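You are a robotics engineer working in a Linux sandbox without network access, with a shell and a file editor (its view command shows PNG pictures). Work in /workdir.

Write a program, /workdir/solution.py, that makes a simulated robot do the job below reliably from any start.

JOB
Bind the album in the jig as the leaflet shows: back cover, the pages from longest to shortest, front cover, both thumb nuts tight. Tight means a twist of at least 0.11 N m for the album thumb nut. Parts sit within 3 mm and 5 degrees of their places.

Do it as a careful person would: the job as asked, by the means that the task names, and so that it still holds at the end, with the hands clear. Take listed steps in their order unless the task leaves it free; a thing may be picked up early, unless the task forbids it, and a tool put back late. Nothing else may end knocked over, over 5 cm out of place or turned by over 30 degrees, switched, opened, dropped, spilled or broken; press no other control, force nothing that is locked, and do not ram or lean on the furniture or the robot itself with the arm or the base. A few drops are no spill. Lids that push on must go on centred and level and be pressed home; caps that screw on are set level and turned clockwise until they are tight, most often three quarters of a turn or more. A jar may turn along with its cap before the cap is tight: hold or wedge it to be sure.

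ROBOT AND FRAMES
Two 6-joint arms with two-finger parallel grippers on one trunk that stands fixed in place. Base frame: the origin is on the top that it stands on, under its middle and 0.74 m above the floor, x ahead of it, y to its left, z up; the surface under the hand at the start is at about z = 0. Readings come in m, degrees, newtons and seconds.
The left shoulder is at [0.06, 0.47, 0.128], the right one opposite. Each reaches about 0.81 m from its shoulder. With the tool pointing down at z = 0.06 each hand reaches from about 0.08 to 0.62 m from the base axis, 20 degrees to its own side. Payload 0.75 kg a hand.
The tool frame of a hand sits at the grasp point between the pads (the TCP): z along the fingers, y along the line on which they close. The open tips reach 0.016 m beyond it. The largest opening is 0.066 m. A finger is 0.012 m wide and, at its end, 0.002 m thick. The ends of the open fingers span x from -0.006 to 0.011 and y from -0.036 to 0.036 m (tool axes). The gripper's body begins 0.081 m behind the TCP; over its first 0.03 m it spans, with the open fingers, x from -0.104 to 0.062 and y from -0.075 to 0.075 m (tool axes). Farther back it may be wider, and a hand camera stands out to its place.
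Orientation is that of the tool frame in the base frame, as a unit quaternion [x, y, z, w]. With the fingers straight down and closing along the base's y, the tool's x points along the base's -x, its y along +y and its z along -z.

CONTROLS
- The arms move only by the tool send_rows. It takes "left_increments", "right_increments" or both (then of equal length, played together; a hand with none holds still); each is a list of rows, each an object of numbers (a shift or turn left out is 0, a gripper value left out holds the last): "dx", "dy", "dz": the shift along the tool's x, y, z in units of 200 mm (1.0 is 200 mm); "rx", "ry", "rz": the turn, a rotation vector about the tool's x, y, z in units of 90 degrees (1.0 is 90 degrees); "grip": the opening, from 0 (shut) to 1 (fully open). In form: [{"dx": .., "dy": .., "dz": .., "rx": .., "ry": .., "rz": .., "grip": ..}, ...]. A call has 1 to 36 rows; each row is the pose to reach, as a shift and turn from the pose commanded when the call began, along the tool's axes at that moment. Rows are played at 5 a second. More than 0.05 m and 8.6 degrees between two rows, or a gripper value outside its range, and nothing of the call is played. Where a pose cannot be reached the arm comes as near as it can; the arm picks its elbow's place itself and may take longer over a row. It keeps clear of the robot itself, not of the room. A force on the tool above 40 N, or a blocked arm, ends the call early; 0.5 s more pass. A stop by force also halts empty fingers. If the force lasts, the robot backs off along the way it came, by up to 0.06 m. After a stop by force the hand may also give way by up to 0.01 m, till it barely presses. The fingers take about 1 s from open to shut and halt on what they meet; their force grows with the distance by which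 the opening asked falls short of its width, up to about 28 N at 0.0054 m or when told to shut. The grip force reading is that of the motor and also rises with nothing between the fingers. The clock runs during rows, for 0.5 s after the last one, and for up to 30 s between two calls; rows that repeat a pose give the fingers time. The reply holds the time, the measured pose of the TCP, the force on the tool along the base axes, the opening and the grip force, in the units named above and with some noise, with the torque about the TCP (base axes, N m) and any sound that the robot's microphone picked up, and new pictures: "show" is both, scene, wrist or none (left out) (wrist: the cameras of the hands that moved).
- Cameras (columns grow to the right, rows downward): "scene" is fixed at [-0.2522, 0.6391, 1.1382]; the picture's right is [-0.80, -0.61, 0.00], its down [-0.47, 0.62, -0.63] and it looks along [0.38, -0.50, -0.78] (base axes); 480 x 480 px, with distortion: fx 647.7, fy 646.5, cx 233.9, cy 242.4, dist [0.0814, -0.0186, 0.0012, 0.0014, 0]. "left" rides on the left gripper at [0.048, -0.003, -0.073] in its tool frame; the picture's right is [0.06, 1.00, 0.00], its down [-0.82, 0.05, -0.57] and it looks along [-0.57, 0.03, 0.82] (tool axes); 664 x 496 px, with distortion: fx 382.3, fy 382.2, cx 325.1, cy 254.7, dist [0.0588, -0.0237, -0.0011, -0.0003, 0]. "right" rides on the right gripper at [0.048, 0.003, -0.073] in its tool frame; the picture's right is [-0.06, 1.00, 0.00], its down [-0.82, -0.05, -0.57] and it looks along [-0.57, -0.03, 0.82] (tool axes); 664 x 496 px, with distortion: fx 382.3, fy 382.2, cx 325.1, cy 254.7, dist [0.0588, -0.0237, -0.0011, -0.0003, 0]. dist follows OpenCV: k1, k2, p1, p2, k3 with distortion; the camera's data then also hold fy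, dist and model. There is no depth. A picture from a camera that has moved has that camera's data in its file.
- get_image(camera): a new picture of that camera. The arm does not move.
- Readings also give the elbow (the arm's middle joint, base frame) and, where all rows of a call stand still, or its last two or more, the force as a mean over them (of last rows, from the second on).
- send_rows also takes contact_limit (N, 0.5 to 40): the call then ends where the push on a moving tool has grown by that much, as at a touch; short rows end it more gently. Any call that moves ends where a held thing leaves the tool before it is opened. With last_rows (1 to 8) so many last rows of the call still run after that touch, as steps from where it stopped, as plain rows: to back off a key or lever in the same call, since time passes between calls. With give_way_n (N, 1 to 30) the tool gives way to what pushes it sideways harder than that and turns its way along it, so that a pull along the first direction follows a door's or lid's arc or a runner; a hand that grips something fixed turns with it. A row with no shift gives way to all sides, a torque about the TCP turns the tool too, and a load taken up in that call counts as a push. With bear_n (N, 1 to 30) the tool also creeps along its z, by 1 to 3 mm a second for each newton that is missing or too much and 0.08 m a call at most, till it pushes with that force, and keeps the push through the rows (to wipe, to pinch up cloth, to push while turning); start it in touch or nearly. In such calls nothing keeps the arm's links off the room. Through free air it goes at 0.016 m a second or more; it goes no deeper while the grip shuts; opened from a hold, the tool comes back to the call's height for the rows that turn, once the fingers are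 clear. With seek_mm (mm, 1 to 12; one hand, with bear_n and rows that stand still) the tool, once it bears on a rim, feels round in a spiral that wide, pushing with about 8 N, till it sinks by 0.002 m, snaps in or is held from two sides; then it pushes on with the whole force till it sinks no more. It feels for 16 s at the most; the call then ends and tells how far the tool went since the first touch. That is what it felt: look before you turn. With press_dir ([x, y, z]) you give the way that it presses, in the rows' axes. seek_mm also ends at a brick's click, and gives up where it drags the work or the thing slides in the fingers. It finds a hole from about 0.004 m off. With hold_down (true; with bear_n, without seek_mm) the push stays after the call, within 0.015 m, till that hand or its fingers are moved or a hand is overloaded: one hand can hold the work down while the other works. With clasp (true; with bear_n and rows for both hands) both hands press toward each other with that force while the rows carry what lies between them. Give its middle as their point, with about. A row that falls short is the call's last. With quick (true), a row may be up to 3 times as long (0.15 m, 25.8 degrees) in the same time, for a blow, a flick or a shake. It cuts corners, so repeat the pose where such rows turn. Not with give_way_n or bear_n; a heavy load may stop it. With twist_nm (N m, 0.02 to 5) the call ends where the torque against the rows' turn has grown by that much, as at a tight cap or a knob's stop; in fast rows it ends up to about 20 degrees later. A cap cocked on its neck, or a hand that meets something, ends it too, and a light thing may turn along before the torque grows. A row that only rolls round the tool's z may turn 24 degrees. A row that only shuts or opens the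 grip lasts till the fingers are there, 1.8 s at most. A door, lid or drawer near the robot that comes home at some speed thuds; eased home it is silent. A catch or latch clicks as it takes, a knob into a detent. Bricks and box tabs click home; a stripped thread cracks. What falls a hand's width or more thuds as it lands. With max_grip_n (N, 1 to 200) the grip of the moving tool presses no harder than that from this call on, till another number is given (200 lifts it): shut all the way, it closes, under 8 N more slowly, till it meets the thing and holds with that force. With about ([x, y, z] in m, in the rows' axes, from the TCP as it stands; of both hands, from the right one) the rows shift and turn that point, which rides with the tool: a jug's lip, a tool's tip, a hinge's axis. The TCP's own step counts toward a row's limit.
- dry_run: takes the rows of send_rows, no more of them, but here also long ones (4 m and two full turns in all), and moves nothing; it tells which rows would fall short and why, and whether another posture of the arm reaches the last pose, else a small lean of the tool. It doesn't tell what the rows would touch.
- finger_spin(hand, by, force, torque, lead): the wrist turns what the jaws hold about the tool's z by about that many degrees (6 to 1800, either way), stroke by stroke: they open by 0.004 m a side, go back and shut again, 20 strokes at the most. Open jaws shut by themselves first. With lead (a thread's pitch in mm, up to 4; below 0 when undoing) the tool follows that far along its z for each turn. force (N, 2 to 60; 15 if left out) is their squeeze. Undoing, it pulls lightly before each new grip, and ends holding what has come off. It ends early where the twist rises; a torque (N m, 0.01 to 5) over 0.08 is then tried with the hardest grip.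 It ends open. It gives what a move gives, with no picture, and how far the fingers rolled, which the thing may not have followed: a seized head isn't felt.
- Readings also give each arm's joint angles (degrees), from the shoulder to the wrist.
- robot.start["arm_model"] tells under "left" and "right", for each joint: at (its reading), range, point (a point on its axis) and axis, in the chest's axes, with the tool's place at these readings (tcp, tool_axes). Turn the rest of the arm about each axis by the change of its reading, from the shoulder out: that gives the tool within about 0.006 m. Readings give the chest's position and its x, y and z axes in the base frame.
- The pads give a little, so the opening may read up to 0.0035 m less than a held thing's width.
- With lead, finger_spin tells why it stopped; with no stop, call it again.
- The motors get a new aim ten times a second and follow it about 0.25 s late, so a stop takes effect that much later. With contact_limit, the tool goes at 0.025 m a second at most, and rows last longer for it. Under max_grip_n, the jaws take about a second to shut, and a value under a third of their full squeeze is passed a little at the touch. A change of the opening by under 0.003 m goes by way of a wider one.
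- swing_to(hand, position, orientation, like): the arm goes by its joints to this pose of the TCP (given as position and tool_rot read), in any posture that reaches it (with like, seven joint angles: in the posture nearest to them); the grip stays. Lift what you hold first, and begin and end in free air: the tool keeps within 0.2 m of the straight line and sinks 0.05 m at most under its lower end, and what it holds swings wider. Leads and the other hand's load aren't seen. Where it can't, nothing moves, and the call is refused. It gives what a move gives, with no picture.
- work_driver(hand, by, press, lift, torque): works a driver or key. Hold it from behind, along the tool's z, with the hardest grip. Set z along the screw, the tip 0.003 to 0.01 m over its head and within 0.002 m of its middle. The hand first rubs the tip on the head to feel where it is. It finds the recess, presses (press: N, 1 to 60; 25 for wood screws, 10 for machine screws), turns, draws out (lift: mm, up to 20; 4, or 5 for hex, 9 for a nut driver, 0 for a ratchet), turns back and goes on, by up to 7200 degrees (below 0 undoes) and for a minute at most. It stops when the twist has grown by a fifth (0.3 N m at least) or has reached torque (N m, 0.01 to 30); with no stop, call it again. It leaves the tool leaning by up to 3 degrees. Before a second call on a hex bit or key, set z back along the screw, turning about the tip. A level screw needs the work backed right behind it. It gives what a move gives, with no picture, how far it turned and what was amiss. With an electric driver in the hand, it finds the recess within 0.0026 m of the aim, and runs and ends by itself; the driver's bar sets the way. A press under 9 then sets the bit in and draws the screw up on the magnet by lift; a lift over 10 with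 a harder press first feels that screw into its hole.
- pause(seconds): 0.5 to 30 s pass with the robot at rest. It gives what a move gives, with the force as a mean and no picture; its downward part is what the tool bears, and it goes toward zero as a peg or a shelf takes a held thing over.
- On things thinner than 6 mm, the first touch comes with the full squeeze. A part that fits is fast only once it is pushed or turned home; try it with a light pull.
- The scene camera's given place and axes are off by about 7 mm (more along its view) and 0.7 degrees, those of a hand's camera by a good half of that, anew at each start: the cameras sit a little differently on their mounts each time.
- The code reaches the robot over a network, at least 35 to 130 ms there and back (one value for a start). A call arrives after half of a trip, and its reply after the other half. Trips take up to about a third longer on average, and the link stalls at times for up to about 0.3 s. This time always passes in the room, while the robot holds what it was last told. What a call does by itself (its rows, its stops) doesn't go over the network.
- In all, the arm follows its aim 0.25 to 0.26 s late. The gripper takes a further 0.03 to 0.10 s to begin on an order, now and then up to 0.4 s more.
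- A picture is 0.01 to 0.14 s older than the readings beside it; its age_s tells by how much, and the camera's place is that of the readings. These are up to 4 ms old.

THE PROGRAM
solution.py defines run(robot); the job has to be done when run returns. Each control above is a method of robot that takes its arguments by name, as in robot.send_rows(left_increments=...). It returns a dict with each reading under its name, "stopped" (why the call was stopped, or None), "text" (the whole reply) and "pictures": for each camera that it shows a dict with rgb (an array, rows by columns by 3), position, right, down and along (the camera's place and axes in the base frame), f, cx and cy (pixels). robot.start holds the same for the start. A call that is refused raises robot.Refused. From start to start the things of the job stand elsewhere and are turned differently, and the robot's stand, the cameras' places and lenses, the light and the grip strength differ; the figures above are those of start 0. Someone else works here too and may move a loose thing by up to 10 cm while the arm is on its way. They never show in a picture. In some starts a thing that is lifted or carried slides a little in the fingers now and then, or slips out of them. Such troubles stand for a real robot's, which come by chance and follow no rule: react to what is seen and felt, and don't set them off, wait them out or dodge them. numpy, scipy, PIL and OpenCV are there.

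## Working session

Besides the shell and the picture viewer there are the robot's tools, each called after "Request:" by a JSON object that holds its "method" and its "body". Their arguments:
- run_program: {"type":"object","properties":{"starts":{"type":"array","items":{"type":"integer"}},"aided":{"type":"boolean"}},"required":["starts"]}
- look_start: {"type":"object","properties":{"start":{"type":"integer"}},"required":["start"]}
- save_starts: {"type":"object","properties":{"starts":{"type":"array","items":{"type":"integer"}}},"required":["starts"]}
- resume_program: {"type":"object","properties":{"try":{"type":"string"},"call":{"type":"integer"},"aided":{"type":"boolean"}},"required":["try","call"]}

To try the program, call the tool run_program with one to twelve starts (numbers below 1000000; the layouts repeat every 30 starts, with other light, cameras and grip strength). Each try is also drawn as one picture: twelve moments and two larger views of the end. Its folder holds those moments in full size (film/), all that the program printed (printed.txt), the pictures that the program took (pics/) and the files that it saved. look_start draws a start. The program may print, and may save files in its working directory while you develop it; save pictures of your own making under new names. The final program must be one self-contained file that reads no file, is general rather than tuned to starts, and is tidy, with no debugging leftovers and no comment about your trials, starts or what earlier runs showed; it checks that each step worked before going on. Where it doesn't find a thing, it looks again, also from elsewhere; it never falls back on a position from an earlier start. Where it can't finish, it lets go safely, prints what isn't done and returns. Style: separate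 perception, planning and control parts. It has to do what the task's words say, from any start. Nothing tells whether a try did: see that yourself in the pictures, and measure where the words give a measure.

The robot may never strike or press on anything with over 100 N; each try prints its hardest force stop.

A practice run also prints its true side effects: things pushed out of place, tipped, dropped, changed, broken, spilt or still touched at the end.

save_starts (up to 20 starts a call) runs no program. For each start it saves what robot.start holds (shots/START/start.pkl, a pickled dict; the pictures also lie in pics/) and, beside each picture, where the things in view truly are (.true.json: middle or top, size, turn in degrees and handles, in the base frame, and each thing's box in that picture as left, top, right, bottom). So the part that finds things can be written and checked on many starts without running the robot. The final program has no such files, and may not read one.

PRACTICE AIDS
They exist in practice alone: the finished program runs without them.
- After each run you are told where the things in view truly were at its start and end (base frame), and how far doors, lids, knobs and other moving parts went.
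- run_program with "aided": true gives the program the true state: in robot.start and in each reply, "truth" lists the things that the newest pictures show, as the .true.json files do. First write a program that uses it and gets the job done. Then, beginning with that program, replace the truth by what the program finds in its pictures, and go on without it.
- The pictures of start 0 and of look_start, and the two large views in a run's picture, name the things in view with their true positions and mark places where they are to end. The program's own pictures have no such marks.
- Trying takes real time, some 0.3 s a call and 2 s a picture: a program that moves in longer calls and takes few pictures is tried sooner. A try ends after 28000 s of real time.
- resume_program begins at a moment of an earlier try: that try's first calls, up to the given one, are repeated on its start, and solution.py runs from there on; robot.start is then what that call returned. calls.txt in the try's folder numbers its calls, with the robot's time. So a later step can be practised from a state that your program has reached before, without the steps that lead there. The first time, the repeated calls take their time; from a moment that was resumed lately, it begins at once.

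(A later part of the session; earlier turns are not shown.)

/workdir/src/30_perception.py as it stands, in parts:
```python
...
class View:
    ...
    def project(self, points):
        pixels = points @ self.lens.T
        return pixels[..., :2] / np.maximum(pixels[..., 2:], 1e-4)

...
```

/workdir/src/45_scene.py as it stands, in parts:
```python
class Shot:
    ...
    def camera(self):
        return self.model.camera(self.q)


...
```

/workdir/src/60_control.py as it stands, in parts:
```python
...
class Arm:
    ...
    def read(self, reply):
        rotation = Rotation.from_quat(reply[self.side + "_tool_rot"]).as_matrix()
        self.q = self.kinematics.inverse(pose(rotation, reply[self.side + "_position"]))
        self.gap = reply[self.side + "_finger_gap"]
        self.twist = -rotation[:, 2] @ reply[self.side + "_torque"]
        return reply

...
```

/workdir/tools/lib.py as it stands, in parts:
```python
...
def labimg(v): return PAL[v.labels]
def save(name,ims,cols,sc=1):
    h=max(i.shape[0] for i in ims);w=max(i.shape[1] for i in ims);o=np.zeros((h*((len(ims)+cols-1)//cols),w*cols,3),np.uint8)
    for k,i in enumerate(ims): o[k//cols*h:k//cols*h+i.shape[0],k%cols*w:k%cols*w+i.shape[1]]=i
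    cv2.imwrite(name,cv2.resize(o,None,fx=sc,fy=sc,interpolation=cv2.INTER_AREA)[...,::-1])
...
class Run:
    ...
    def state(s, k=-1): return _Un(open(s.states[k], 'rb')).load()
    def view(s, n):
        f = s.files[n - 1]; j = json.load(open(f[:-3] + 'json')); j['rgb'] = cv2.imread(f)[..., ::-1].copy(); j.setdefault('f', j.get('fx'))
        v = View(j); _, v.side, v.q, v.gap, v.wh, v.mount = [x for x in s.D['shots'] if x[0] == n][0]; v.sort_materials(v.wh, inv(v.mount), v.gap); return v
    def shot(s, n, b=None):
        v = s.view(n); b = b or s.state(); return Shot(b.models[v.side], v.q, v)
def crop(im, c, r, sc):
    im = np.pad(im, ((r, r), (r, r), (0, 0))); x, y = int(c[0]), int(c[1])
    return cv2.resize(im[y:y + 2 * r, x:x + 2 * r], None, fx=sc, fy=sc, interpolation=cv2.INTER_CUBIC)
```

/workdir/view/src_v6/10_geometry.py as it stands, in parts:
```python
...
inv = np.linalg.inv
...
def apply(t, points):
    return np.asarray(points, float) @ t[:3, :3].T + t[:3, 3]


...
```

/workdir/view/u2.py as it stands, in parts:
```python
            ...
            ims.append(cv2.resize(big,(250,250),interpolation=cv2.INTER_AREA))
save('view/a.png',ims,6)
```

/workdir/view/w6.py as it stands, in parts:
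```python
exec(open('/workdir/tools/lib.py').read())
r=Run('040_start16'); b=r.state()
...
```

```bash
cd /workdir && cat src/30_perception.py
```

```text
# ======================================================================================
# Perception: materials by colour, things by their shape, poses by their outlines
# ======================================================================================

# The two ends of each material's range of tints (warmth, purpleness), after white balance.
TINTS = {"grey": ((-0.05, 0.0), (0.03, 0.0)), "cream": ((0.13, -0.04), (0.19, -0.04)),
         "brown": ((0.40, 0.025), (0.55, 0.025)), "wood": ((0.38, -0.05), (0.55, -0.075)),
         "purple": ((-0.08, 0.30), (-0.12, 0.44)), "blue": ((-0.45, 0.04), (-0.68, 0.0)),
         "green": ((-0.08, -0.35), (-0.18, -0.48)), "gold": ((0.60, -0.17), (1.25, -0.54)),
         "orange": ((0.92, -0.06), (1.30, -0.22)), "red": ((0.68, 0.36), (0.97, 0.56))}
UNSEEN = -1
NUMBERS = {None: UNSEEN, **{name: k for k, name in enumerate(TINTS)}}

# A finger's outline in the tool frame, y counted from its pad: back edge, tip, front edge.
FINGER = np.array([(14.45, 13.6, -10.35), (8.4, 0.8, 19.4), (8.1, 0, 17.05), (-0.9, -0.1, 16.8),
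                   (-17.9, 4.6, -30.35)]) * MM


def tint_of(rgb):
    r, g, b = np.moveaxis(np.log(rgb + 4.0), -1, 0)
    return np.stack([(r - b) / np.sqrt(2), (r + b - 2 * g) / np.sqrt(6)], -1)


def tint_table():
    """The nearest material for every tint, in steps of 0.01 from -2."""
    grid = np.stack(np.meshgrid(*[np.arange(400) * 0.01 - 2] * 2, indexing="ij"), -1) * (1, 2)
    gaps = []
    for a, b in np.array(list(TINTS.values())) * (1, 2):
        along = np.clip((grid - a) @ (b - a) / ((b - a) @ (b - a)), 0, 1)
        gaps.append(np.linalg.norm(grid - a - along[..., None] * (b - a), axis=-1))
    return np.argmin(gaps, 0).astype(np.int16)


TINT_TABLE = tint_table()


def finger_outline(gap, side):
    return (FINGER + (0, gap / 2, 0)) * (1, side, 1)


class View:
    """One picture of a hand's camera, without its distortion."""

    def __init__(self, picture):
        self.lens = np.array([[picture["f"], 0, picture["cx"]], [0, picture["fy"], picture["cy"]], [0, 0, 1]])
        self.rgb = cv2.undistort(picture["rgb"], self.lens, np.array(picture["dist"])).astype(np.float32)
        frame = np.pad(np.full(np.array(self.rgb.shape[:2]) - 8, 255, np.uint8), 4)
        self.border = cv2.undistort(frame, self.lens, np.array(picture["dist"])) < 255
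        self.labels, self.dark, self.maybe_cream = None, None, None

    def white(self):
        """The tint and the brightness of the bare table."""
        tint, light = tint_of(self.rgb), self.rgb.mean(-1)
        plain = (np.linalg.norm(tint, axis=-1) < 0.25) & (light > 50)
        plain &= light > np.median(light[plain])
        return np.r_[np.median(tint[plain], 0), np.median(light[plain])]

    def sort_materials(self, white, tool, gap):
        """Gives each pixel its material, but for the fingers; tool is their pose in the camera's frame.

        In deep shade it is unsure whether a pixel is brown; in shade and in glare, whether it is cream."""
        smooth = cv2.GaussianBlur(self.rgb, (0, 0), 0.7)
        cell = np.clip((tint_of(smooth) - white[:2] + 2.005) * 100, 0, 399).astype(int)
        labels = TINT_TABLE[cell[..., 0], cell[..., 1]]
        grey, cream, wood = NUMBERS["grey"], NUMBERS["cream"], NUMBERS["wood"]
        light = smooth.mean(-1) / white[2]
        glare = smooth[..., :2].min(-1) > 235
        unsure = np.isin(labels, (cream, wood)) & (light < 0.5) | glare
        self.dark = smooth.max(-1) < 0.16 * white[2]
        labels[(labels == wood) & glare] = NUMBERS["gold"]
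        labels[(labels == cream) & (light < 0.35) | self.dark] = grey
        labels[(labels == grey) & (light > 1.4)] = cream
        self.maybe_cream = unsure & (labels != cream)
        hidden = self.border.astype(np.uint8)
        for side in (-1, 1):
            p = self.project(apply(tool, finger_outline(gap, side)))
            far = [p[3] + 900 * unit(p[4] - p[3]), p[1] + 900 * unit(p[0] - p[1])]
            edge = np.vstack([p[1:4], far]).round().astype(np.int32)
            cv2.fillPoly(hidden, [edge], 1)
            cv2.polylines(hidden, [edge], True, 1, 7)
        self.labels = np.where(hidden, UNSEEN, labels).astype(np.int16)

    def project(self, points):
        pixels = points @ self.lens.T
        return pixels[..., :2] / np.maximum(pixels[..., 2:], 1e-4)

    def rays(self, pixels):
        return np.concatenate([pixels, np.ones_like(pixels[..., :1])], -1) @ inv(self.lens).T

    def colours_at(self, pixels):
        return cv2.remap(self.rgb, pixels.astype(np.float32), None, cv2.INTER_LINEAR)

    def labels_at(self, pixels, sought=None):
        """The materials of some pixels; UNSEEN where it can't be told whether they are of the sought one."""
        column, row = np.moveaxis(np.clip(pixels.round(), 0, np.array(self.labels.shape[::-1]) - 1).astype(int), -1, 0)
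        unsure = (self.maybe_cream[row, column] & (sought == NUMBERS["cream"])
                  | self.dark[row, column] & (sought == NUMBERS["brown"]))
        return np.where(unsure, UNSEEN, self.labels[row, column])


def cast(placed, origins, directions):
    """Depth, material and number of the first thing that each ray meets; placed lists (thing, pose)."""
    depth = np.full(np.broadcast_shapes(np.shape(origins), np.shape(directions))[:-1], np.inf)
    material, owner = np.zeros(depth.shape, int), np.full(depth.shape, -1)
    for number, (thing, at) in enumerate(placed):
        start, way = apply(inv(at), origins), directions @ at[:3, :3]
        for solid in thing.solids + thing.under:
            along = solid.hit(start, way)
            first = along < depth
            depth[first], material[first], owner[first] = along[first], NUMBERS[solid.material], number
    return depth, material, owner


def silhouette(view, solid, at):
    """Points along the edge of a solid as the camera sees it, and the way that the edge runs there."""
    p = apply(at, solid.points)
    near = 10 * MM
    front, behind = p[p[:, 2] > near], p[p[:, 2] <= near]
    if len(front) < 3:
        return np.zeros((0, 3)), np.zeros((0, 3))
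    a, b = front[:, None], behind[None]
    p = np.vstack([front, (a + (b - a) * (near - a[..., 2:]) / (b[..., 2:] - a[..., 2:])).reshape(-1, 3)])
    hull = p[cv2.convexHull(view.project(p).astype(np.float32), returnPoints=False)[:, 0]]
    points, ways = [], []
    for a, b in zip(hull, np.roll(hull, -1, 0)):
        count = max(1, int(np.linalg.norm(b - a) / max(1.5 * MM, (a[2] + b[2]) / 150)))
        points += [a + (b - a) * (k + 0.5) / count for k in range(count)]
        ways += [unit(b - a)] * count
    return np.array(points), np.array(ways)


def edge_normals(view, points, ways):
    pixels = view.project(points)
    along = unit(view.project(points + 0.1 * MM * ways) - pixels)
    return pixels, np.c_[along[:, 1], -along[:, 0]]


def outline(view, thing, at, others):
    """Where the thing should stand out from another material: points, pixels, normals, material and slack.

    A narrow side face may be as light as the top or as dark as the shade below it. There the edge is
    expected half way up the side, with more slack. A nut's knurled side has more slack too."""
    parts = [silhouette(view, solid, at) + (solid,) for solid in thing.solids if solid.material]
    points = np.vstack([p for p, _, _ in parts])
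    material, top = np.vstack([np.tile((NUMBERS[solid.material], solid.points[:, 2].max()), (len(p), 1))
                               for p, _, solid in parts]).T
    pixels, normals = edge_normals(view, points, np.vstack([w for _, w, _ in parts]))
    sides = pixels + np.array([-0.3, -2.5, 0.3, 2.5])[:, None, None] * normals
    depth, seen, owner = cast([(thing, at)] + others, np.zeros(3), view.rays(sides))
    keep = ((owner[:2] == 0) & (seen[:2] == material) & (seen[2:] != material) & (seen[2:] != UNSEEN)).all(0)
    keep &= (abs(depth[0] - points[:, 2]) < 4 * MM) & (view.labels_at(sides) != UNSEEN).all(0)
    keep &= view.labels_at(sides[1], material) != UNSEEN
    points = apply(inv(at), points)
    side = ((pixels - view.project(apply(at, np.c_[points[:, :2], top]))) * normals).sum(1)
    side[(side < 0) | (side > 6) | thing.is_round] = 0
    points[:, 2] += np.where(side > 0, top - points[:, 2], 0) / 2
    pixels = view.project(apply(at, points))
    slack = np.hypot(1, side + thing.is_round * 0.6 * MM * view.lens[0, 0] / at[2, 3])
    return points[keep], pixels[keep], normals[keep], material[keep], slack[keep]


def profiles(pixels, normals, reach):
    """Three lines of pixels across each edge, in half-pixel steps."""
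    across = np.arange(-reach, reach + 0.1, 0.5)
    lines = pixels[:, None] + normals[:, None] * across[:, None]
    return across, [lines + k * normals[:, None, ::-1] * (1, -1) for k in (-1, 0, 1)]


def slopes_of(view, lines):
    colours = sum(view.colours_at(line) for line in lines) / len(lines)
    return np.gradient(colours, axis=1)


def peak_near(across, strength, middle, half_width):
    window = np.clip(middle[:, None] + np.arange(-half_width, half_width + 1), 0, len(across) - 1)
    weight = np.take_along_axis(np.maximum(strength, 0), window, 1) ** 3 + 1e-9
    return (weight * across[window]).sum(1) / weight.sum(1)


def find_edges(view, pixels, normals, material, reach):
    """How far out along each normal the material ends, and whether it clearly does."""
    across, lines = profiles(pixels, normals, reach + 3)
    labels = np.array([view.labels_at(line) for line in lines])
    own = (labels == material[:, None]).mean(0)
    foreign = ((labels != material[:, None]) & (labels != UNSEEN)).mean(0)
    inside, outside = [np.cumsum(np.c_[np.zeros(len(pixels)), share], 1) for share in (own, foreign)]
    k = np.arange(6, len(across) - 6)
    clear = (inside[:, k - 1] - inside[:, k - 6] + outside[:, k + 7] - outside[:, k + 2]) / 5 - 1
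    best = np.argmax(clear - 0.1 * abs(across[k]) / reach, 1)
    strength = np.linalg.norm(slopes_of(view, lines), axis=-1)
    window = k[best][:, None] + np.arange(-4, 5)
    steepest = k[best] - 4 + np.take_along_axis(strength, window, 1).argmax(1)
    return peak_near(across, strength, steepest, 3), clear.max(1) > 0.5


def find_rims(view, thing, at, others, reach):
    """The rims that face the camera: points, pixels found, normals and slack. Brass may be light or dark."""
    counts = [16 if hole[3] > 0 else 48 for hole in thing.holes]
    local = np.vstack([circle(*hole, count) for hole, count in zip(thing.holes, counts)])
    ways = np.vstack([np.roll(circle(0, 0, 0, 1, count), -count // 4, 0) for count in counts]) @ at[:3, :3].T
    points = apply(at, local)
    pixels, normals = edge_normals(view, points, ways)
    across, lines = profiles(pixels, normals, reach + 1.5)
    darkening = -slopes_of(view, lines).sum(-1)
    if thing.is_round:
        darkening = abs(darkening)
    steepest = 3 + darkening[:, 3:-3].argmax(1)
    keep = (darkening.max(1) > 8) & (view.labels_at(lines[1]) != UNSEEN).all(1)
    keep &= cast(others, np.zeros(3), view.rays(pixels))[0] > points[:, 2] - 1 * MM
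    keep &= unit(points) @ at[:3, 2] * np.where(local[:, 2] > 0, -1, 1) > 0.25
    found = pixels + normals * peak_near(across, darkening, steepest, 3)[:, None]
    return local[keep], found[keep], normals[keep], np.full(keep.sum(), 0.6 if thing.is_round else 1.3)


def pose_slopes(view, at, points, normals):
    """How each point moves along its normal when the thing takes a small step in its own frame."""
    seen = apply(at, points)
    pixels = view.project(seen)
    pull = (np.c_[normals, -(normals * pixels).sum(1)] @ view.lens / seen[:, 2:]) @ at[:3, :3]
    return pixels, np.c_[pull, np.cross(points, pull)]


class Fit:
    """A thing's pose in the camera's frame, drawn from an expected pose onto its outline in the picture."""

    EDGE_ERROR, INDEPENDENT_EDGES = 0.35, 20

    def __init__(self, view, thing, expected, doubt, others=(), reaches=(12, 6, 3, 2)):
        self.at, self.share, self.count, self.in_view = expected, 0.0, 0, 0
        for reach in reaches:
            points, pixels, normals, material, slack = outline(view, thing, self.at, list(others))
            self.in_view = self.in_view or len(points)
            if len(points) < 12:
                self.share, self.count = 0.0, 0
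                return
            offsets, clear = find_edges(view, pixels, normals, material, reach + 1)
            edges = [a[clear] for a in (points, pixels + normals * offsets[:, None], normals, slack)]
            if reach <= 3 and thing.holes:
                rims = find_rims(view, thing, self.at, list(others), reach)
                edges = [np.concatenate(pair) for pair in zip(edges, rims)]
            errors = self.draw(view, expected, doubt, *edges, max(0.6, reach / 4))
            judged = errors if thing.is_round else errors[:clear.sum()]
            self.count = int((abs(judged) < 1.5).sum())
            self.share = self.count / (len(judged) + (~clear).sum())

    def draw(self, view, expected, doubt, points, found, normals, slack, scale):
        weight = 1 / ((self.EDGE_ERROR * slack) ** 2 * max(1, len(points) / self.INDEPENDENT_EDGES))
        for loosen in (4, 3, 2, 1.5, 1, 1):
            pixels, slopes = pose_slopes(view, self.at, points, normals)
            errors = ((found - pixels) * normals).sum(1)
            weighted = slopes.T * weight / (1 + (errors / (scale * loosen * slack)) ** 2) ** 2
            self.information, self.pull = weighted @ slopes, weighted @ errors
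            self.linearised = self.at
            back = unstep(inv(self.at) @ expected) / doubt ** 2
            self.at = self.at @ step(np.linalg.solve(self.information + np.diag(doubt ** -2), self.pull + back))
        self.doubt = np.sqrt(np.diag(inv(self.information + np.diag(doubt ** -2))))
        return errors / slack


def bore_shown(view, at):
    """How plainly a nut's bore appears where this pose puts it, 0 to 1. Even a lit bore is poor in blue."""
    facing = unit(at[:3, 3]) @ at[:3, 2]
    rings = np.array([circle(0, 0, NUT_HEIGHT * (facing < 0), share * NUT_BORE, 16) for share in (0.5, 1.6)])
    bore, face = np.median(view.colours_at(view.project(apply(at, rings)))[..., 2], 1) + 4
    return np.interp(bore / face, (0.45, 0.85), (1, 0)) * (abs(facing) > 0.25)


def fit_nut(view, nut, upright, doubt, others):
    """Fits a nut that lies about where it would stand in this pose: upright, upside down or on its side.

    Returns the best fit, or None if that is not convincing."""
    sides = shift(z=NUT_RADIUS) @ turn("z", np.arange(8) * 45 * DEG) @ turn("y", np.pi / 2) @ shift(z=-NUT_HEIGHT / 2)
    guesses = [(np.eye(4), doubt, 55)]
    if np.linalg.norm(upright[:3, 3]) < 300 * MM:
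        guesses.append((shift(z=NUT_HEIGHT) @ turn("y", np.pi), doubt, 55))
        guesses += [(at, np.r_[doubt[2::-1], np.array([20, 2, 1]) * DEG], 25) for at in sides]
    ranked = []
    for at, doubt, least in guesses:
        fit = Fit(view, nut, upright @ at, doubt, others, (20, 12, 6, 3, 2))
        bore = bore_shown(view, fit.at)
        plain = fit.count > least and fit.share > 0.72 - 0.08 * bore
        ranked.append((fit.share + fit.count / 200 + bore / 2 + 0.05 * is_upright(at), fit if plain else None))
    return max(ranked, key=lambda pair: pair[0])[1]


def fit_fingers(shots, mount):
    """The camera's place on the hand, from the fingers' dark outlines in (view, gap) pairs."""
    stretches = ((1, 0, 0.05, 0.7), (3, 2, 0.15, 0.85), (4, 3, 0.3, 0.97))
    tool = inv(mount)
    for reach in (30, 20, 8, 4, 3):
        edges = []
        for view, gap in shots:
            for side in (-1, 1):
                p = finger_outline(gap, side)
                points = np.array([p[a] + (p[b] - p[a]) * f for a, b, *span in stretches
                                   for f in np.linspace(*span, 14)])
                ways = np.repeat([unit(p[b] - p[a]) * side for a, b, *_ in stretches], 14, 0)
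                pixels, normals = edge_normals(view, apply(tool, points), ways @ tool[:3, :3].T)
                across, lines = profiles(pixels, normals, reach + 2)
                light = sum(view.colours_at(line) for line in lines).max(-1) / len(lines)
                rise = np.where(light[:, :-4] < 85, light[:, 4:] - light[:, :-4], 0)
                found = pixels + normals * peak_near(across[2:-2], rise, rise.argmax(1), 2)[:, None]
                keep = (rise.max(1) > 25) & ((found > 15) & (found < np.array(view.rgb.shape[1::-1]) - 15)).all(1)
                edges.append((view, points[keep], found[keep], normals[keep]))

        def errors(offset):
            return np.concatenate([((view.project(apply(shift(*offset) @ inv(mount), points)) - found) * normals).sum(1)
                                   for view, points, found, normals in edges] + [offset / (4 * MM)])

        offset = least_squares(errors, (tool - inv(mount))[:3, 3], loss="cauchy", f_scale=max(0.5, reach / 6),
                               x_scale=MM).x
        tool = shift(*offset) @ inv(mount)
    return inv(tool)


WORK_AREA, MAP_CELL = np.array([(-0.02, -0.66), (0.54, 0.66)]), 2.5 * MM


def map_points(height):
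    x, y = np.meshgrid(*[np.arange(low, high, MAP_CELL) for low, high in WORK_AREA.T], indexing="ij")
    return np.stack([x, y, np.full(x.shape, height)], -1)


def search_nuts(view, camera, floor):
    """Upright poses at the patches of brass that are about as large as a nut on this floor; the likeliest four."""
    brass = cv2.morphologyEx((view.labels == NUMBERS["gold"]).astype(np.uint8), cv2.MORPH_CLOSE, np.ones((5, 5)))
    _, _, boxes, middles = cv2.connectedComponentsWithStats(brass)
    found = []
    for (*_, width, height, area), ray in zip(boxes[1:], view.rays(middles[1:]) @ camera[:3, :3].T):
        depth = (floor + NUT_HEIGHT * 0.6 - camera[2, 3]) / min(ray[2], -0.1)
        x, y, _ = camera[:3, 3] + depth * ray
        size = area * (depth / view.lens[0, 0]) ** 2 / (np.pi * NUT_RADIUS ** 2)
        compact = area / max(width, height) ** 2
        if 0.35 < size < 2.5 and compact > 0.3 and (np.clip((x, y), *WORK_AREA) == (x, y)).all():
            found.append((compact - abs(np.log(size)) / 2, level(x, y, floor, 0)))
    return sorted(found, key=lambda pair: -pair[0])[:4]


def search(view, camera, thing, floor):
    """The two level poses at which the thing's shape, seen from above, best matches the picture's materials."""
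    bare = Thing(thing.name, thing.solids)
    radius = np.linalg.norm(bare.corners()[:, :2], axis=1).max() + 8 * MM
    cells = int(radius / MAP_CELL)
    span = np.arange(-cells, cells + 1) * MAP_CELL
    above = np.stack(list(np.meshgrid(span, span, indexing="ij")) + [np.ones((len(span),) * 2)], -1)
    depth, shape, _ = cast([(bare, np.eye(4))], above, -UP)
    seen = apply(inv(camera), map_points(floor + 1 - np.median(depth[shape > 0])))
    materials = np.unique(shape[shape > 0])
    labels = np.where(seen[..., 2] > 20 * MM, view.labels_at(view.project(seen), materials[0]), UNSEEN)
    rows, columns = np.nonzero(cv2.blur(np.isin(labels, materials).astype(np.float32), (4, 4)) > 0.7)
    if len(rows) == 0:
        return []
    top, left = max(0, rows.min() - cells), max(0, columns.min() - cells)
    labels = labels[top:rows.max() + cells + 1, left:columns.max() + cells + 1]
    border = (cv2.dilate((shape > 0).astype(np.uint8), np.ones((5, 5))) > 0) & (shape == 0)
    layers = [(labels == m, 1.5 * (shape == m) - 1.5 * border) for m in materials]
    layers.append((labels != UNSEEN, -0.5 * (shape > 0)))
    headings, scores = np.arange(0, 180, 6), []
    for heading in headings:
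        spin = cv2.getRotationMatrix2D((cells, cells), heading, 1)
        scores.append(sum(cv2.filter2D(image.astype(np.float32), -1,
                                       cv2.warpAffine(kernel.astype(np.float32), spin, kernel.shape),
                                       borderType=cv2.BORDER_CONSTANT) for image, kernel in layers))
    scores, found = np.array(scores) / (shape > 0).sum(), []
    for _ in range(2):
        k, row, column = np.unravel_index(scores.argmax(), scores.shape)
        if scores[k, row, column] > 0.45:
            x, y = WORK_AREA[0] + MAP_CELL * np.array([top + row, left + column])
            found.append((scores[k, row, column], level(x, y, floor, headings[k] * DEG)))
        scores[:, max(0, row - 8):row + 9, max(0, column - 8):column + 9] = 0
    return found


def marks_shown(view, sheet, at):
    """How plainly a sheet's posts, its holes or the longer sheet under it appear where this pose puts them, 0 to 1."""
    def labels(*points):
        return view.labels_at(view.project(apply(at, np.vstack(points))))

    if not sheet.holes:
        posts = [np.linspace((x, y, THREAD_START), (x, y, POST_TOP - 2 * MM), 8) for x, y in sheet.posts]
        return np.mean(labels(*posts) == NUMBERS["gold"])
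    if sheet.under:
        x = sheet.solids[0].points[:, 0].max() + 5 * MM
        return np.mean(labels(np.linspace((x, -20 * MM, 0), (x, 20 * MM, 0), 16)) == NUMBERS[sheet.under[0].material])
    holes = np.vstack([circle(x, y, z / 2, radius / 3, 8) for x, y, z, radius in sheet.holes])
    inside, beside = view.colours_at(view.project(apply(at, [holes, holes + (12 * MM, 0, 0)]))).mean(-1)
    other = (labels(holes) != NUMBERS[sheet.solids[0].material]) | (inside < 0.6 * beside)
    return np.mean(other & (labels(holes) != UNSEEN))
```

```bash
cd /workdir && cat src/20_things.py src/50_planning.py
```

```text
# ======================================================================================
# The things of the job. Each has its origin in the middle of its underside.
# ======================================================================================

SHEETS = [("back cover", "brown", 176 * MM), ("purple page", "purple", 168 * MM), ("blue page", "blue", 158 * MM),
          ("green page", "green", 148 * MM), ("yellow page", "gold", 138 * MM), ("orange page", "orange", 128 * MM),
          ("red page", "red", 118 * MM), ("front cover", "cream", 108 * MM)]
SHEET_WIDTH, PAGE_THICKNESS, BACK_THICKNESS = 56 * MM, 3 * MM, 4.5 * MM
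HOLES_FROM_END, HOLES_FROM_MIDDLE, HOLE_RADIUS = (24 * MM, 84 * MM), 19 * MM, 3.85 * MM
POST_RADIUS, THREAD_START, POST_TOP, THREAD_PITCH = 3 * MM, 23 * MM, 35 * MM, 1 * MM
NUT_RADIUS, NUT_HEIGHT, NUT_FACE, NUT_BORE = 10.6 * MM, 14 * MM, 10.05 * MM, 3.26 * MM
COLLAR_RADIUS, COLLAR_HEIGHT = 8 * MM, 4 * MM
BED_WIDTH, BED_TOP, RAIL_TOP, BOARD_TOP = 38 * MM, 22.2 * MM, 16 * MM, 6 * MM


class Solid:
    """A convex body of one material, or of None where it mirrors what is around it."""

    def __init__(self, material, points):
        self.material, self.points = material, np.array(points, float)
        self.planes = np.unique(ConvexHull(self.points).equations.round(9), axis=0)

    def moved(self, t):
        return Solid(self.material, apply(t, self.points))

    def hit(self, origins, directions):
        """How far along each ray the body begins; infinite where the ray misses it."""
        slope = directions @ self.planes[:, :3].T
        height = origins @ self.planes[:, :3].T + self.planes[:, 3]
        along = -height / np.where(slope == 0, 1e-12, slope)
        enter = np.where(slope < 0, along, -np.inf).max(-1)
        leave = np.where(slope >= 0, along, np.inf).min(-1)
        return np.where((enter < leave) & (enter > 0), enter, np.inf)


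def box(xs, ys, zs):
    return [(x, y, z) for x in xs for y in ys for z in zs]


def circle(x, y, z, radius, count=32):
    angles = np.arange(count) * 2 * np.pi / count
    return np.c_[x + radius * np.cos(angles), y + radius * np.sin(angles), np.full(count, z)]


class Thing:
    """Some solids. While they are found they have a landmark; else their pose is only where they were last.

    Home is where it was last picked up, other than from the album.
    Holes are (x, y, z, radius) in its top or underside; a negative radius stands for the rim of a round face.
    The seat is the height at which it lies in the finished album. Once it is the album's top, it
    carries the rest of the album under it, and the posts (x, y) are where they come through it."""

    def __init__(self, name, solids, holes=(), seat=0.0, is_round=False):
        self.name, self.solids, self.holes = name, list(solids), list(holes)
        self.seat, self.is_round = seat, is_round
        self.under, self.posts = [], np.zeros((0, 2))
        self.landmark, self.last_pose, self.home = None, None, None

    @property
    def pose(self):
        return self.landmark.pose if self.landmark else self.last_pose

    def lose(self):
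        self.landmark, self.last_pose = None, self.pose

    def corners(self):
        return np.vstack([solid.points for solid in self.solids + self.under])

    def ground(self):
        """The level pose right under its middle, at the height of its lowest corner."""
        corners = apply(self.pose, self.corners())
        return level(*corners.mean(0)[:2], corners[:, 2].min(), 0)


def binding_points(sheet):
    """The middles (x, y) of a sheet's two holes or posts, the one near its flush end first."""
    return np.array([(sheet.solids[0].points[:, 0].min() + x, HOLES_FROM_MIDDLE) for x in HOLES_FROM_END])


def make_post():
    foot, thread, neck = (circle(0, 0, z, POST_RADIUS, 16) for z in (BACK_THICKNESS, THREAD_START, POST_TOP - 3 * MM))
    tip = circle(0, 0, POST_TOP, POST_RADIUS / 2, 16)
    return Thing("post", [Solid(None, np.vstack([foot, thread])), Solid("gold", np.vstack([thread, neck, tip]))])


def make_sheet(number, name, material, length):
    thickness = PAGE_THICKNESS if number else BACK_THICKNESS
    plate = box((-length / 2, length / 2), (-SHEET_WIDTH / 2, SHEET_WIDTH / 2), (0, thickness))
    sheet = Thing(name, [Solid(material, plate)], seat=BED_TOP + BACK_THICKNESS + number * PAGE_THICKNESS - thickness)
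    if number:
        sheet.holes = [(x, y, thickness, HOLE_RADIUS) for x, y in binding_points(sheet)]
    else:
        sheet.posts = binding_points(sheet)
        sheet.solids += [solid.moved(shift(x, y)) for x, y in sheet.posts for solid in make_post().solids]
    return sheet


def make_nut(name):
    def brass(*rings):
        return Solid("gold", np.vstack([circle(0, 0, z, radius) for z, radius in rings]))

    head = brass((COLLAR_HEIGHT, NUT_RADIUS), (NUT_HEIGHT - 1 * MM, NUT_RADIUS), (NUT_HEIGHT, NUT_FACE))
    collar = brass((0, COLLAR_RADIUS), (NUT_HEIGHT / 2, COLLAR_RADIUS))
    rims = [(NUT_HEIGHT, NUT_BORE), (NUT_HEIGHT, -NUT_FACE), (0, NUT_BORE), (0, -COLLAR_RADIUS)]
    seat = BED_TOP + BACK_THICKNESS + (len(SHEETS) - 1) * PAGE_THICKNESS
    return Thing(name, [head, collar], [(0, 0, z, radius) for z, radius in rims], seat, is_round=True)


def make_jig():
    def wood(*boxes):
        return Solid("wood", np.vstack([box(*spans) for spans in boxes]) * MM)

    solids = [wood([(-88, 88), (-BED_WIDTH / 2 / MM, BED_WIDTH / 2 / MM), (10.2, BED_TOP / MM)])]
    for e in (-1, 1):
        solids.append(wood([(89.1 * e, 97.2 * e), (-36.1, 36.1), (10.2, 25.9)],
                           [(90.2 * e, 97.2 * e), (-36.1, 36.1), [27]]))
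        for s in (-1, 1):
            solids.append(wood([(76.4 * e, 89.1 * e), (28.9 * s, 36.1 * s), (10.2, 25.9)],
                               [(76.4 * e, 89.1 * e), (30 * s, 36.1 * s), [27]]))
    jig = Thing("jig", solids)
    jig.under = [Solid("grey", np.array(box((-100, 100), (-42, 42), (0, 10))) * MM)]
    return jig


# ======================================================================================
# Planning: where each part goes, and which hand takes it how
# ======================================================================================

FINGERTIP = 16.8 * MM                           # beyond the TCP
TIPS_UNDER_SHEET = 4.3 * MM
NUT_DEPTH = 21 * MM                             # from the TCP down to the held nut's underside
CARRY_HEIGHT = 80 * MM                          # of the lowest point of the hand and its load
VIEW_HEIGHT = 115 * MM
NUT_AHEAD = 0.5 * MM                            # along the tool's x: towards the middle of the pads
NUT_OPENING = 2 * NUT_RADIUS + 14 * MM
SWINGS = np.arange(-4, 4) * 45 * DEG
STROKE = 310 * DEG


def strain(model, *tools, reserve=1.0):
    """How near the poses together come to the limits of an arm; infinite where one leaves too little reserve."""
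    kinematics, q = model.kinematics, model.readings_for(np.array(tools))
    room = np.minimum(q - kinematics.limits[0], kinematics.limits[1] - q).min(-1)
    bend = q[..., 2] * kinematics.sense[2] - kinematics.crook
    costs = np.maximum(0, 1 - room / (25 * DEG)) ** 2 + 4 * np.maximum(0, 1 - bend / (50 * DEG)) ** 2
    return np.where((room < 5 * DEG * reserve) | (bend < 16 * DEG * reserve), np.inf, costs).sum(0)


def lowest_tip(tool, gap):
    """The height of the lowest corner of the fingertips."""
    corners = np.array(box((-1 * MM, 11 * MM), (-gap / 2, gap / 2), [FINGERTIP]))
    return (tool[..., 2, :3] @ corners.T).min(-1) + tool[..., 2, 3]


class Grip:
    """An arm and the pose of its fingers in the part's frame.

    A sheet is tipped by the lean while it is put down. A nut that stands on a face is taken with the swing."""

    def __init__(self, side, tool, cost, lean=0.0, swing=0.0):
        self.side, self.tool, self.cost, self.lean, self.swing = side, tool, cost, lean, swing


def resting(thing, model, swing=0.0):
    """A thing's pose as an arm is to take it: level if it nearly is, a nut swung round from facing out."""
    at = thing.pose
    if not thing.is_round:
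        return flat(at, at[2, 3]) if lean_of(at) < 3 * DEG else at
    if lean_of(at) > 45 * DEG:
        return level(*at[:3, 3], np.arctan2(at[1, 2], at[0, 2])) @ turn("y", np.pi / 2)
    return facing_out(model, at[:3, 3]) @ turn("z", swing) @ turn("y", 0 if is_upright(at) else np.pi)


def facing_out(model, point):
    x, y, _ = point - model.kinematics.shoulder
    return level(*point, np.arctan2(y, x))


def sheet_place(scene, sheet, heading):
    """Where a sheet belongs: the back cover in the jig about this way round, the others with holes round the posts."""
    if sheet is scene.sheets[0]:
        jig = flat(scene.album.pose, sheet.seat)
        return jig @ turn("z", 0 if np.cos(heading_of(jig) - heading) > 0 else np.pi)
    first, second = scene.post_tips()[:, :2]
    x, y = second - first
    return level(*(first + second) / 2, sheet.seat, np.arctan2(y, x)) @ shift(*-binding_points(sheet).mean(0))


def tipped(place, lean):
    """The place, tipped about the line of the holes."""
    return place @ shift(y=HOLES_FROM_MIDDLE) @ turn("x", lean) @ shift(y=-HOLES_FROM_MIDDLE)


def entry_height(sheet):
    """The height at which a sheet on its way down meets the posts' tips or the jig's corners."""
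    return BED_TOP + (POST_TOP if sheet.holes else 5 * MM)


def release_height(sheet, tool, lean):
    """How low a tipped sheet can go: onto the jig's bed, or till the fingers that hold it are near the album."""
    tip = tipped(np.eye(4), lean)
    if not sheet.holes:
        return sheet.seat - min(0, apply(tip, (0, -BED_WIDTH / 2, 0))[2])
    return sheet.seat + 1.5 * MM - min(lowest_tip(tip @ tool, SHEET_WIDTH), apply(tip, sheet.corners())[:, 2].min())


def heights_under(scene, thing, tools, points):
    """Where some points of a hand are in each of these poses, and how high the other things reach there."""
    others = [(other, other.pose) for other in scene.things
              if other is not thing and (other.landmark or other is scene.album)]
    points = points @ np.swapaxes(tools[..., :3, :3], -1, -2) + tools[..., None, :3, 3]
    return points, 1 - cast(others, points * (1, 1, 0) + UP, -UP)[0]


def plan_sheet(models, scene, sheet, place):
    """The easiest grip with which one arm can take a sheet across its width and lower it at the place."""
    flip, along, pitch = np.array(list(product((0, np.pi), np.arange(-18, 19, 9) * MM, np.arange(-20, 26, 5) * DEG))).T
    tools = pose(pos=np.outer(along, (1, 0, 0))) @ turn("z", flip) @ turn("y", np.pi - pitch)
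    tools = tools @ shift(z=TIPS_UNDER_SHEET - FINGERTIP)
    tools[:, 2, 3] -= lowest_tip(tools, SHEET_WIDTH) + TIPS_UNDER_SHEET
    awkward = (pitch / (15 * DEG)) ** 2 + ((along - binding_points(sheet)[:, 0].mean() / 3) / (25 * MM)) ** 2
    sweep = np.array(box(np.arange(-12, 21, 4), (-39, -35, -31, 31, 35, 39), [FINGERTIP / MM])) * MM
    tips, tops = heights_under(scene, sheet, sheet.pose @ tools, sweep)
    awkward += (np.maximum(0, tops - tips[..., 2]).max(-1) / (5 * MM)) ** 2
    grips = []
    for lean in np.array([0, 5, -5, 10, -10, 15, -15]) * DEG:
        low = tipped(place, lean)
        high = raised(low, CARRY_HEIGHT + 5 * MM - place[2, 3])
        unthreaded = max(0, release_height(sheet, tools[0], lean) + 4 * MM - entry_height(sheet))
        for side, model in models.items():
            start = resting(sheet, model)
            costs = strain(model, *[at @ tools for at in (high, low, start, raised(start, 70 * MM))]) + awkward
            costs += (lean / (6 * DEG)) ** 2 + (unthreaded / MM) ** 2
            grips.append(Grip(side, tools[costs.argmin()], costs.min(), lean))
    return min(grips, key=lambda grip: grip.cost)


def crowding(models, scene, nut, tools):
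    """Infinite where a hand that is open for a nut would touch other things, a board's rails or the robot; else 0."""
    fingers = np.vstack([finger_outline(NUT_OPENING, side) for side in (-1, 1)])
    body = np.array(box(np.linspace(-104, 62, 7), np.linspace(-75, 75, 7), [-81]) + [(70, 0, -65)]) * MM
    points, tops = heights_under(scene, nut, tools, np.vstack([fingers, body]))
    tops[..., len(fingers):] = np.maximum(tops[..., len(fingers):] + NUT_HEIGHT, RAIL_TOP)
    for foot, radius in [(np.zeros(3), 50 * MM)] + [(model.kinematics.shoulder, 90 * MM) for model in models.values()]:
        tops[np.linalg.norm((points - foot)[..., :2], axis=-1) < radius] = np.inf
    return np.where((points[..., 2] > tops + 2 * MM).all(-1), 0, np.inf)


def picking_costs(models, scene, nut, side, tools):
    """For each grip on a nut, the cost of taking it from the best side, and the swing to that side."""
    starts = np.array([resting(nut, models[side], swing) for swing in SWINGS])[:, None] @ tools
    costs = strain(models[side], starts, starts @ shift(z=-80 * MM)) + crowding(models, scene, nut, starts)
    costs += (SWINGS[:, None] / (45 * DEG)) ** 2
    return costs.min(0), SWINGS[costs.argmin(0)]


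def plan_nut(models, scene, nut, place):
    """The easiest grip with which one arm can take an upright nut and set it down at the place, turned any way."""
    pitches = np.arange(-15, 31, 5) * DEG
    tools = np.array([hand_pose(0, 0, NUT_DEPTH - FINGERTIP + lead / 2, 0, pitch) @ shift(x=-lead, z=-FINGERTIP)
                      for pitch, lead in zip(pitches, 8 * MM * np.maximum(0, np.sin(pitches)))])
    grips = []
    for side, model in models.items():
        costs, swings = picking_costs(models, scene, nut, side, tools)
        ends = facing_out(model, place[:3, 3]) @ tools
        costs += strain(model, ends, raised(ends, CARRY_HEIGHT - place[2, 3])) + (pitches / (15 * DEG)) ** 2
        grips.append(Grip(side, tools[costs.argmin()], costs.min(), swing=swings[costs.argmin()]))
    return min(grips, key=lambda grip: grip.cost)


def plan_righting(models, scene, nut):
    """The easiest grip that turns a toppled nut by a quarter towards upright, and its pose when it is let go.

    The hand pitches from one side to the other; the nut falls the last bit by itself."""
    tilt, shorts = (np.pi / 2, (10, 20, 30)) if lean_of(nut.pose) > 45 * DEG else (np.pi, (5, 10, 15))
    head = shift(z=(COLLAR_HEIGHT + NUT_HEIGHT) / 2)
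    flip, pitch = np.array(list(product((0, np.pi), np.arange(-40, 46, 5) * DEG))).T
    tools = head @ turn("y", -tilt) @ turn("z", flip) @ turn("y", np.pi - pitch) @ shift(-2 * MM, 0, -13.5 * MM)
    spots = [nut.ground()] + ([] if nut.home is None else [flat(nut.home, nut.home[2, 3])])
    plans = []
    for side, model in models.items():
        taking, swings = picking_costs(models, scene, nut, side, tools)
        for spot, short in product(spots, np.array(shorts) * DEG):
            places = raised(spot, 11.5 * MM) @ turn("z", SWINGS) @ turn("y", tilt - np.pi / 2 + short) @ inv(head)
            ends = places[:, None] @ tools
            costs = taking + strain(model, ends, raised(ends, 70 * MM)) + (pitch / (30 * DEG)) ** 2
            costs += (np.arccos(-ends[..., 2, 2]) / (30 * DEG)) ** 2 + (short / (15 * DEG)) ** 2
            costs += np.inf if scene.over_album(spot) else 2 * (spot is not spots[-1])
            costs[np.isfinite(costs)] += crowding(models, scene, nut, ends[np.isfinite(costs)])
            k, j = np.unravel_index(costs.argmin(), costs.shape)
            plans.append((Grip(side, tools[j], costs[k, j], swing=swings[j]), places[k]))
    return min(plans, key=lambda plan: plan[0].cost)


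def plan_post(models, scene, nut):
    """The number of the free post that suits a nut best, while the other nut gets the other one."""
    tips = scene.post_tips()
    free = [k for k in (0, 1) if k not in scene.on_post.values()]
    others = [other for other in scene.nuts if other is not nut and other.landmark and len(free) == 2]
    return min(free, key=lambda k: sum(min(plan_nut(models, scene, one, shift(*tips[post])).cost, 100)
                                       for one, post in zip([nut] + others, (k, 1 - k))))


def screwing_pose(model, point):
    """Fingers straight down round a nut that stands at this point, the wrist turned back for a stroke."""
    return facing_out(model, point) @ hand_pose(0, 0, NUT_DEPTH + 1.5 * MM, STROKE / 2) @ shift(x=-NUT_AHEAD)


def screwing_side(models, tip):
    """The arm that reaches best to screw a nut down on the post with this tip, and its strain."""
    tools = {side: screwing_pose(model, tip) for side, model in models.items()}
    return min((strain(models[side], raised(tool, -10 * MM), raised(tool, 22 * MM)), side)
               for side, tool in tools.items())[::-1]


def free_turn(nut):
    """How far a nut on its post can be turned before it may meet the cover."""
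    return (nut.pose[2, 3] - nut.seat - 1.2 * MM) / THREAD_PITCH * 2 * np.pi


def plan_album(models, scene):
    """The album's heading: flush end to the left as in the leaflet, if the arms can work well that way."""
    def cost(heading):
        first = flat(scene.album.pose) @ turn("z", heading - heading_of(scene.album.pose))
        posts = binding_points(scene.sheets[0])
        costs = [screwing_side(models, apply(first, (x, y, BED_TOP + POST_TOP)))[1] for x, y in posts]
        for sheet in scene.sheets:
            if sheet.landmark:
                place = first @ shift(*(posts - binding_points(sheet))[0], sheet.seat)
                costs.append(plan_sheet(models, scene, sheet, place).cost / 4)
        return np.minimum(costs, 100).sum() + 3 * np.sin(heading)

    return min((heading_of(scene.album.pose) + flip for flip in (0, np.pi)), key=cost)


def views_from(model, tool, points, slopes):
    """Poses in reach, level with a tool pose, that show a point in one of these directions; the nearest first.

    A direction is given by its slopes against the fingers: ahead of the camera, and aside."""
    camera = (tool @ model.mount)[:3, 3]
    poses = []
    for point, (ahead, aside) in product(points, slopes):
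        ray = tool[:3, :3] @ (-ahead, aside, 1)
        poses.append(shift(*(point - camera - ray * (point - camera)[2] / ray[2])) @ tool)
    poses.sort(key=lambda other: distance(other, tool))
    poses = [tool + share * (other - tool) for share in (1, 0.7, 0.4) for other in poses]
    return [other for other in poses if np.isfinite(strain(model, other))] + [tool]


def mirrored(side, x, y, z, heading, pitch):
    """A hand's pose that is given for the left arm, in metres and degrees."""
    s = 1 if side == "left" else -1
    return hand_pose(x, s * y, z, s * heading * DEG, pitch * DEG)


def survey_poses(side):
    """Views over an arm's half of the table, with the wrist in many postures."""
    return [mirrored(side, *view) for view in (
        (0.19, 0.36, 0.23, 0, -12), (0.18, 0.17, 0.23, 0, -12), (0.28, 0.10, 0.19, -90, -5),
        (0.27, 0.16, 0.16, 60, -10), (0.28, 0.38, 0.19, 25, -15))]


def search_poses(models, near):
    """Pairs of an arm and a pose to look from: round the point where a thing was last, then over the whole table."""
    pairs = []
    for side in sorted(models, key=lambda side: np.linalg.norm(models[side].kinematics.shoulder - near)):
        model = models[side]
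        for swing, back, height in ((0, 0.06, 0.17), (-50, 0.05, 0.14), (50, 0.05, 0.14)):
            ground = flat(facing_out(model, near)) @ turn("z", swing * DEG)
            pairs.append((side, ground @ hand_pose(-back, 0, height, 0)))
    rows = [(0.3, y) for y in (0.04, 0.2, 0.36, 0.52)] + [(0.16, y) for y in (0.6, 0.3, 0.15, 0.0)]
    pairs += [(side, mirrored(side, x, y, 0.2, 0, -12)) for side in dict(pairs) for x, y in rows]
    return [(side, tool) for side, tool in pairs if np.isfinite(strain(models[side], tool))]


def parking_pose(side):
    return mirrored(side, 0.28, 0.47, 0.2, 0, 0)
```

```bash
cd /workdir && cat > view/t1.py <<'E'
exec(open('/workdir/tools/lib.py').read())
r=Run('041_start97'); b=r.state()
ims=[]
P=np.array([.238,-.012,.051])
for n in (84,88,95,97,98,99,106,107,117,119,121,122):
    s=r.shot(n,b); c=s.view.project(apply(inv(s.camera()),P if n!=106 else np.array([.547,.031,.015])))
    c=np.clip(c,0,(663,495))
    im=s.view.rgb.astype(np.uint8)
    a=crop(im,c,60,2.5); l=crop(labimg(s.view),c,60,2.5)
    cv2.putText(a,str(n),(5,20),0,0.7,(255,255,255),2)
    ims+= [a,l]
save('view/a.png',ims,6,0.8)
E
python3 view/t1.py
```

```text
(no output)
```

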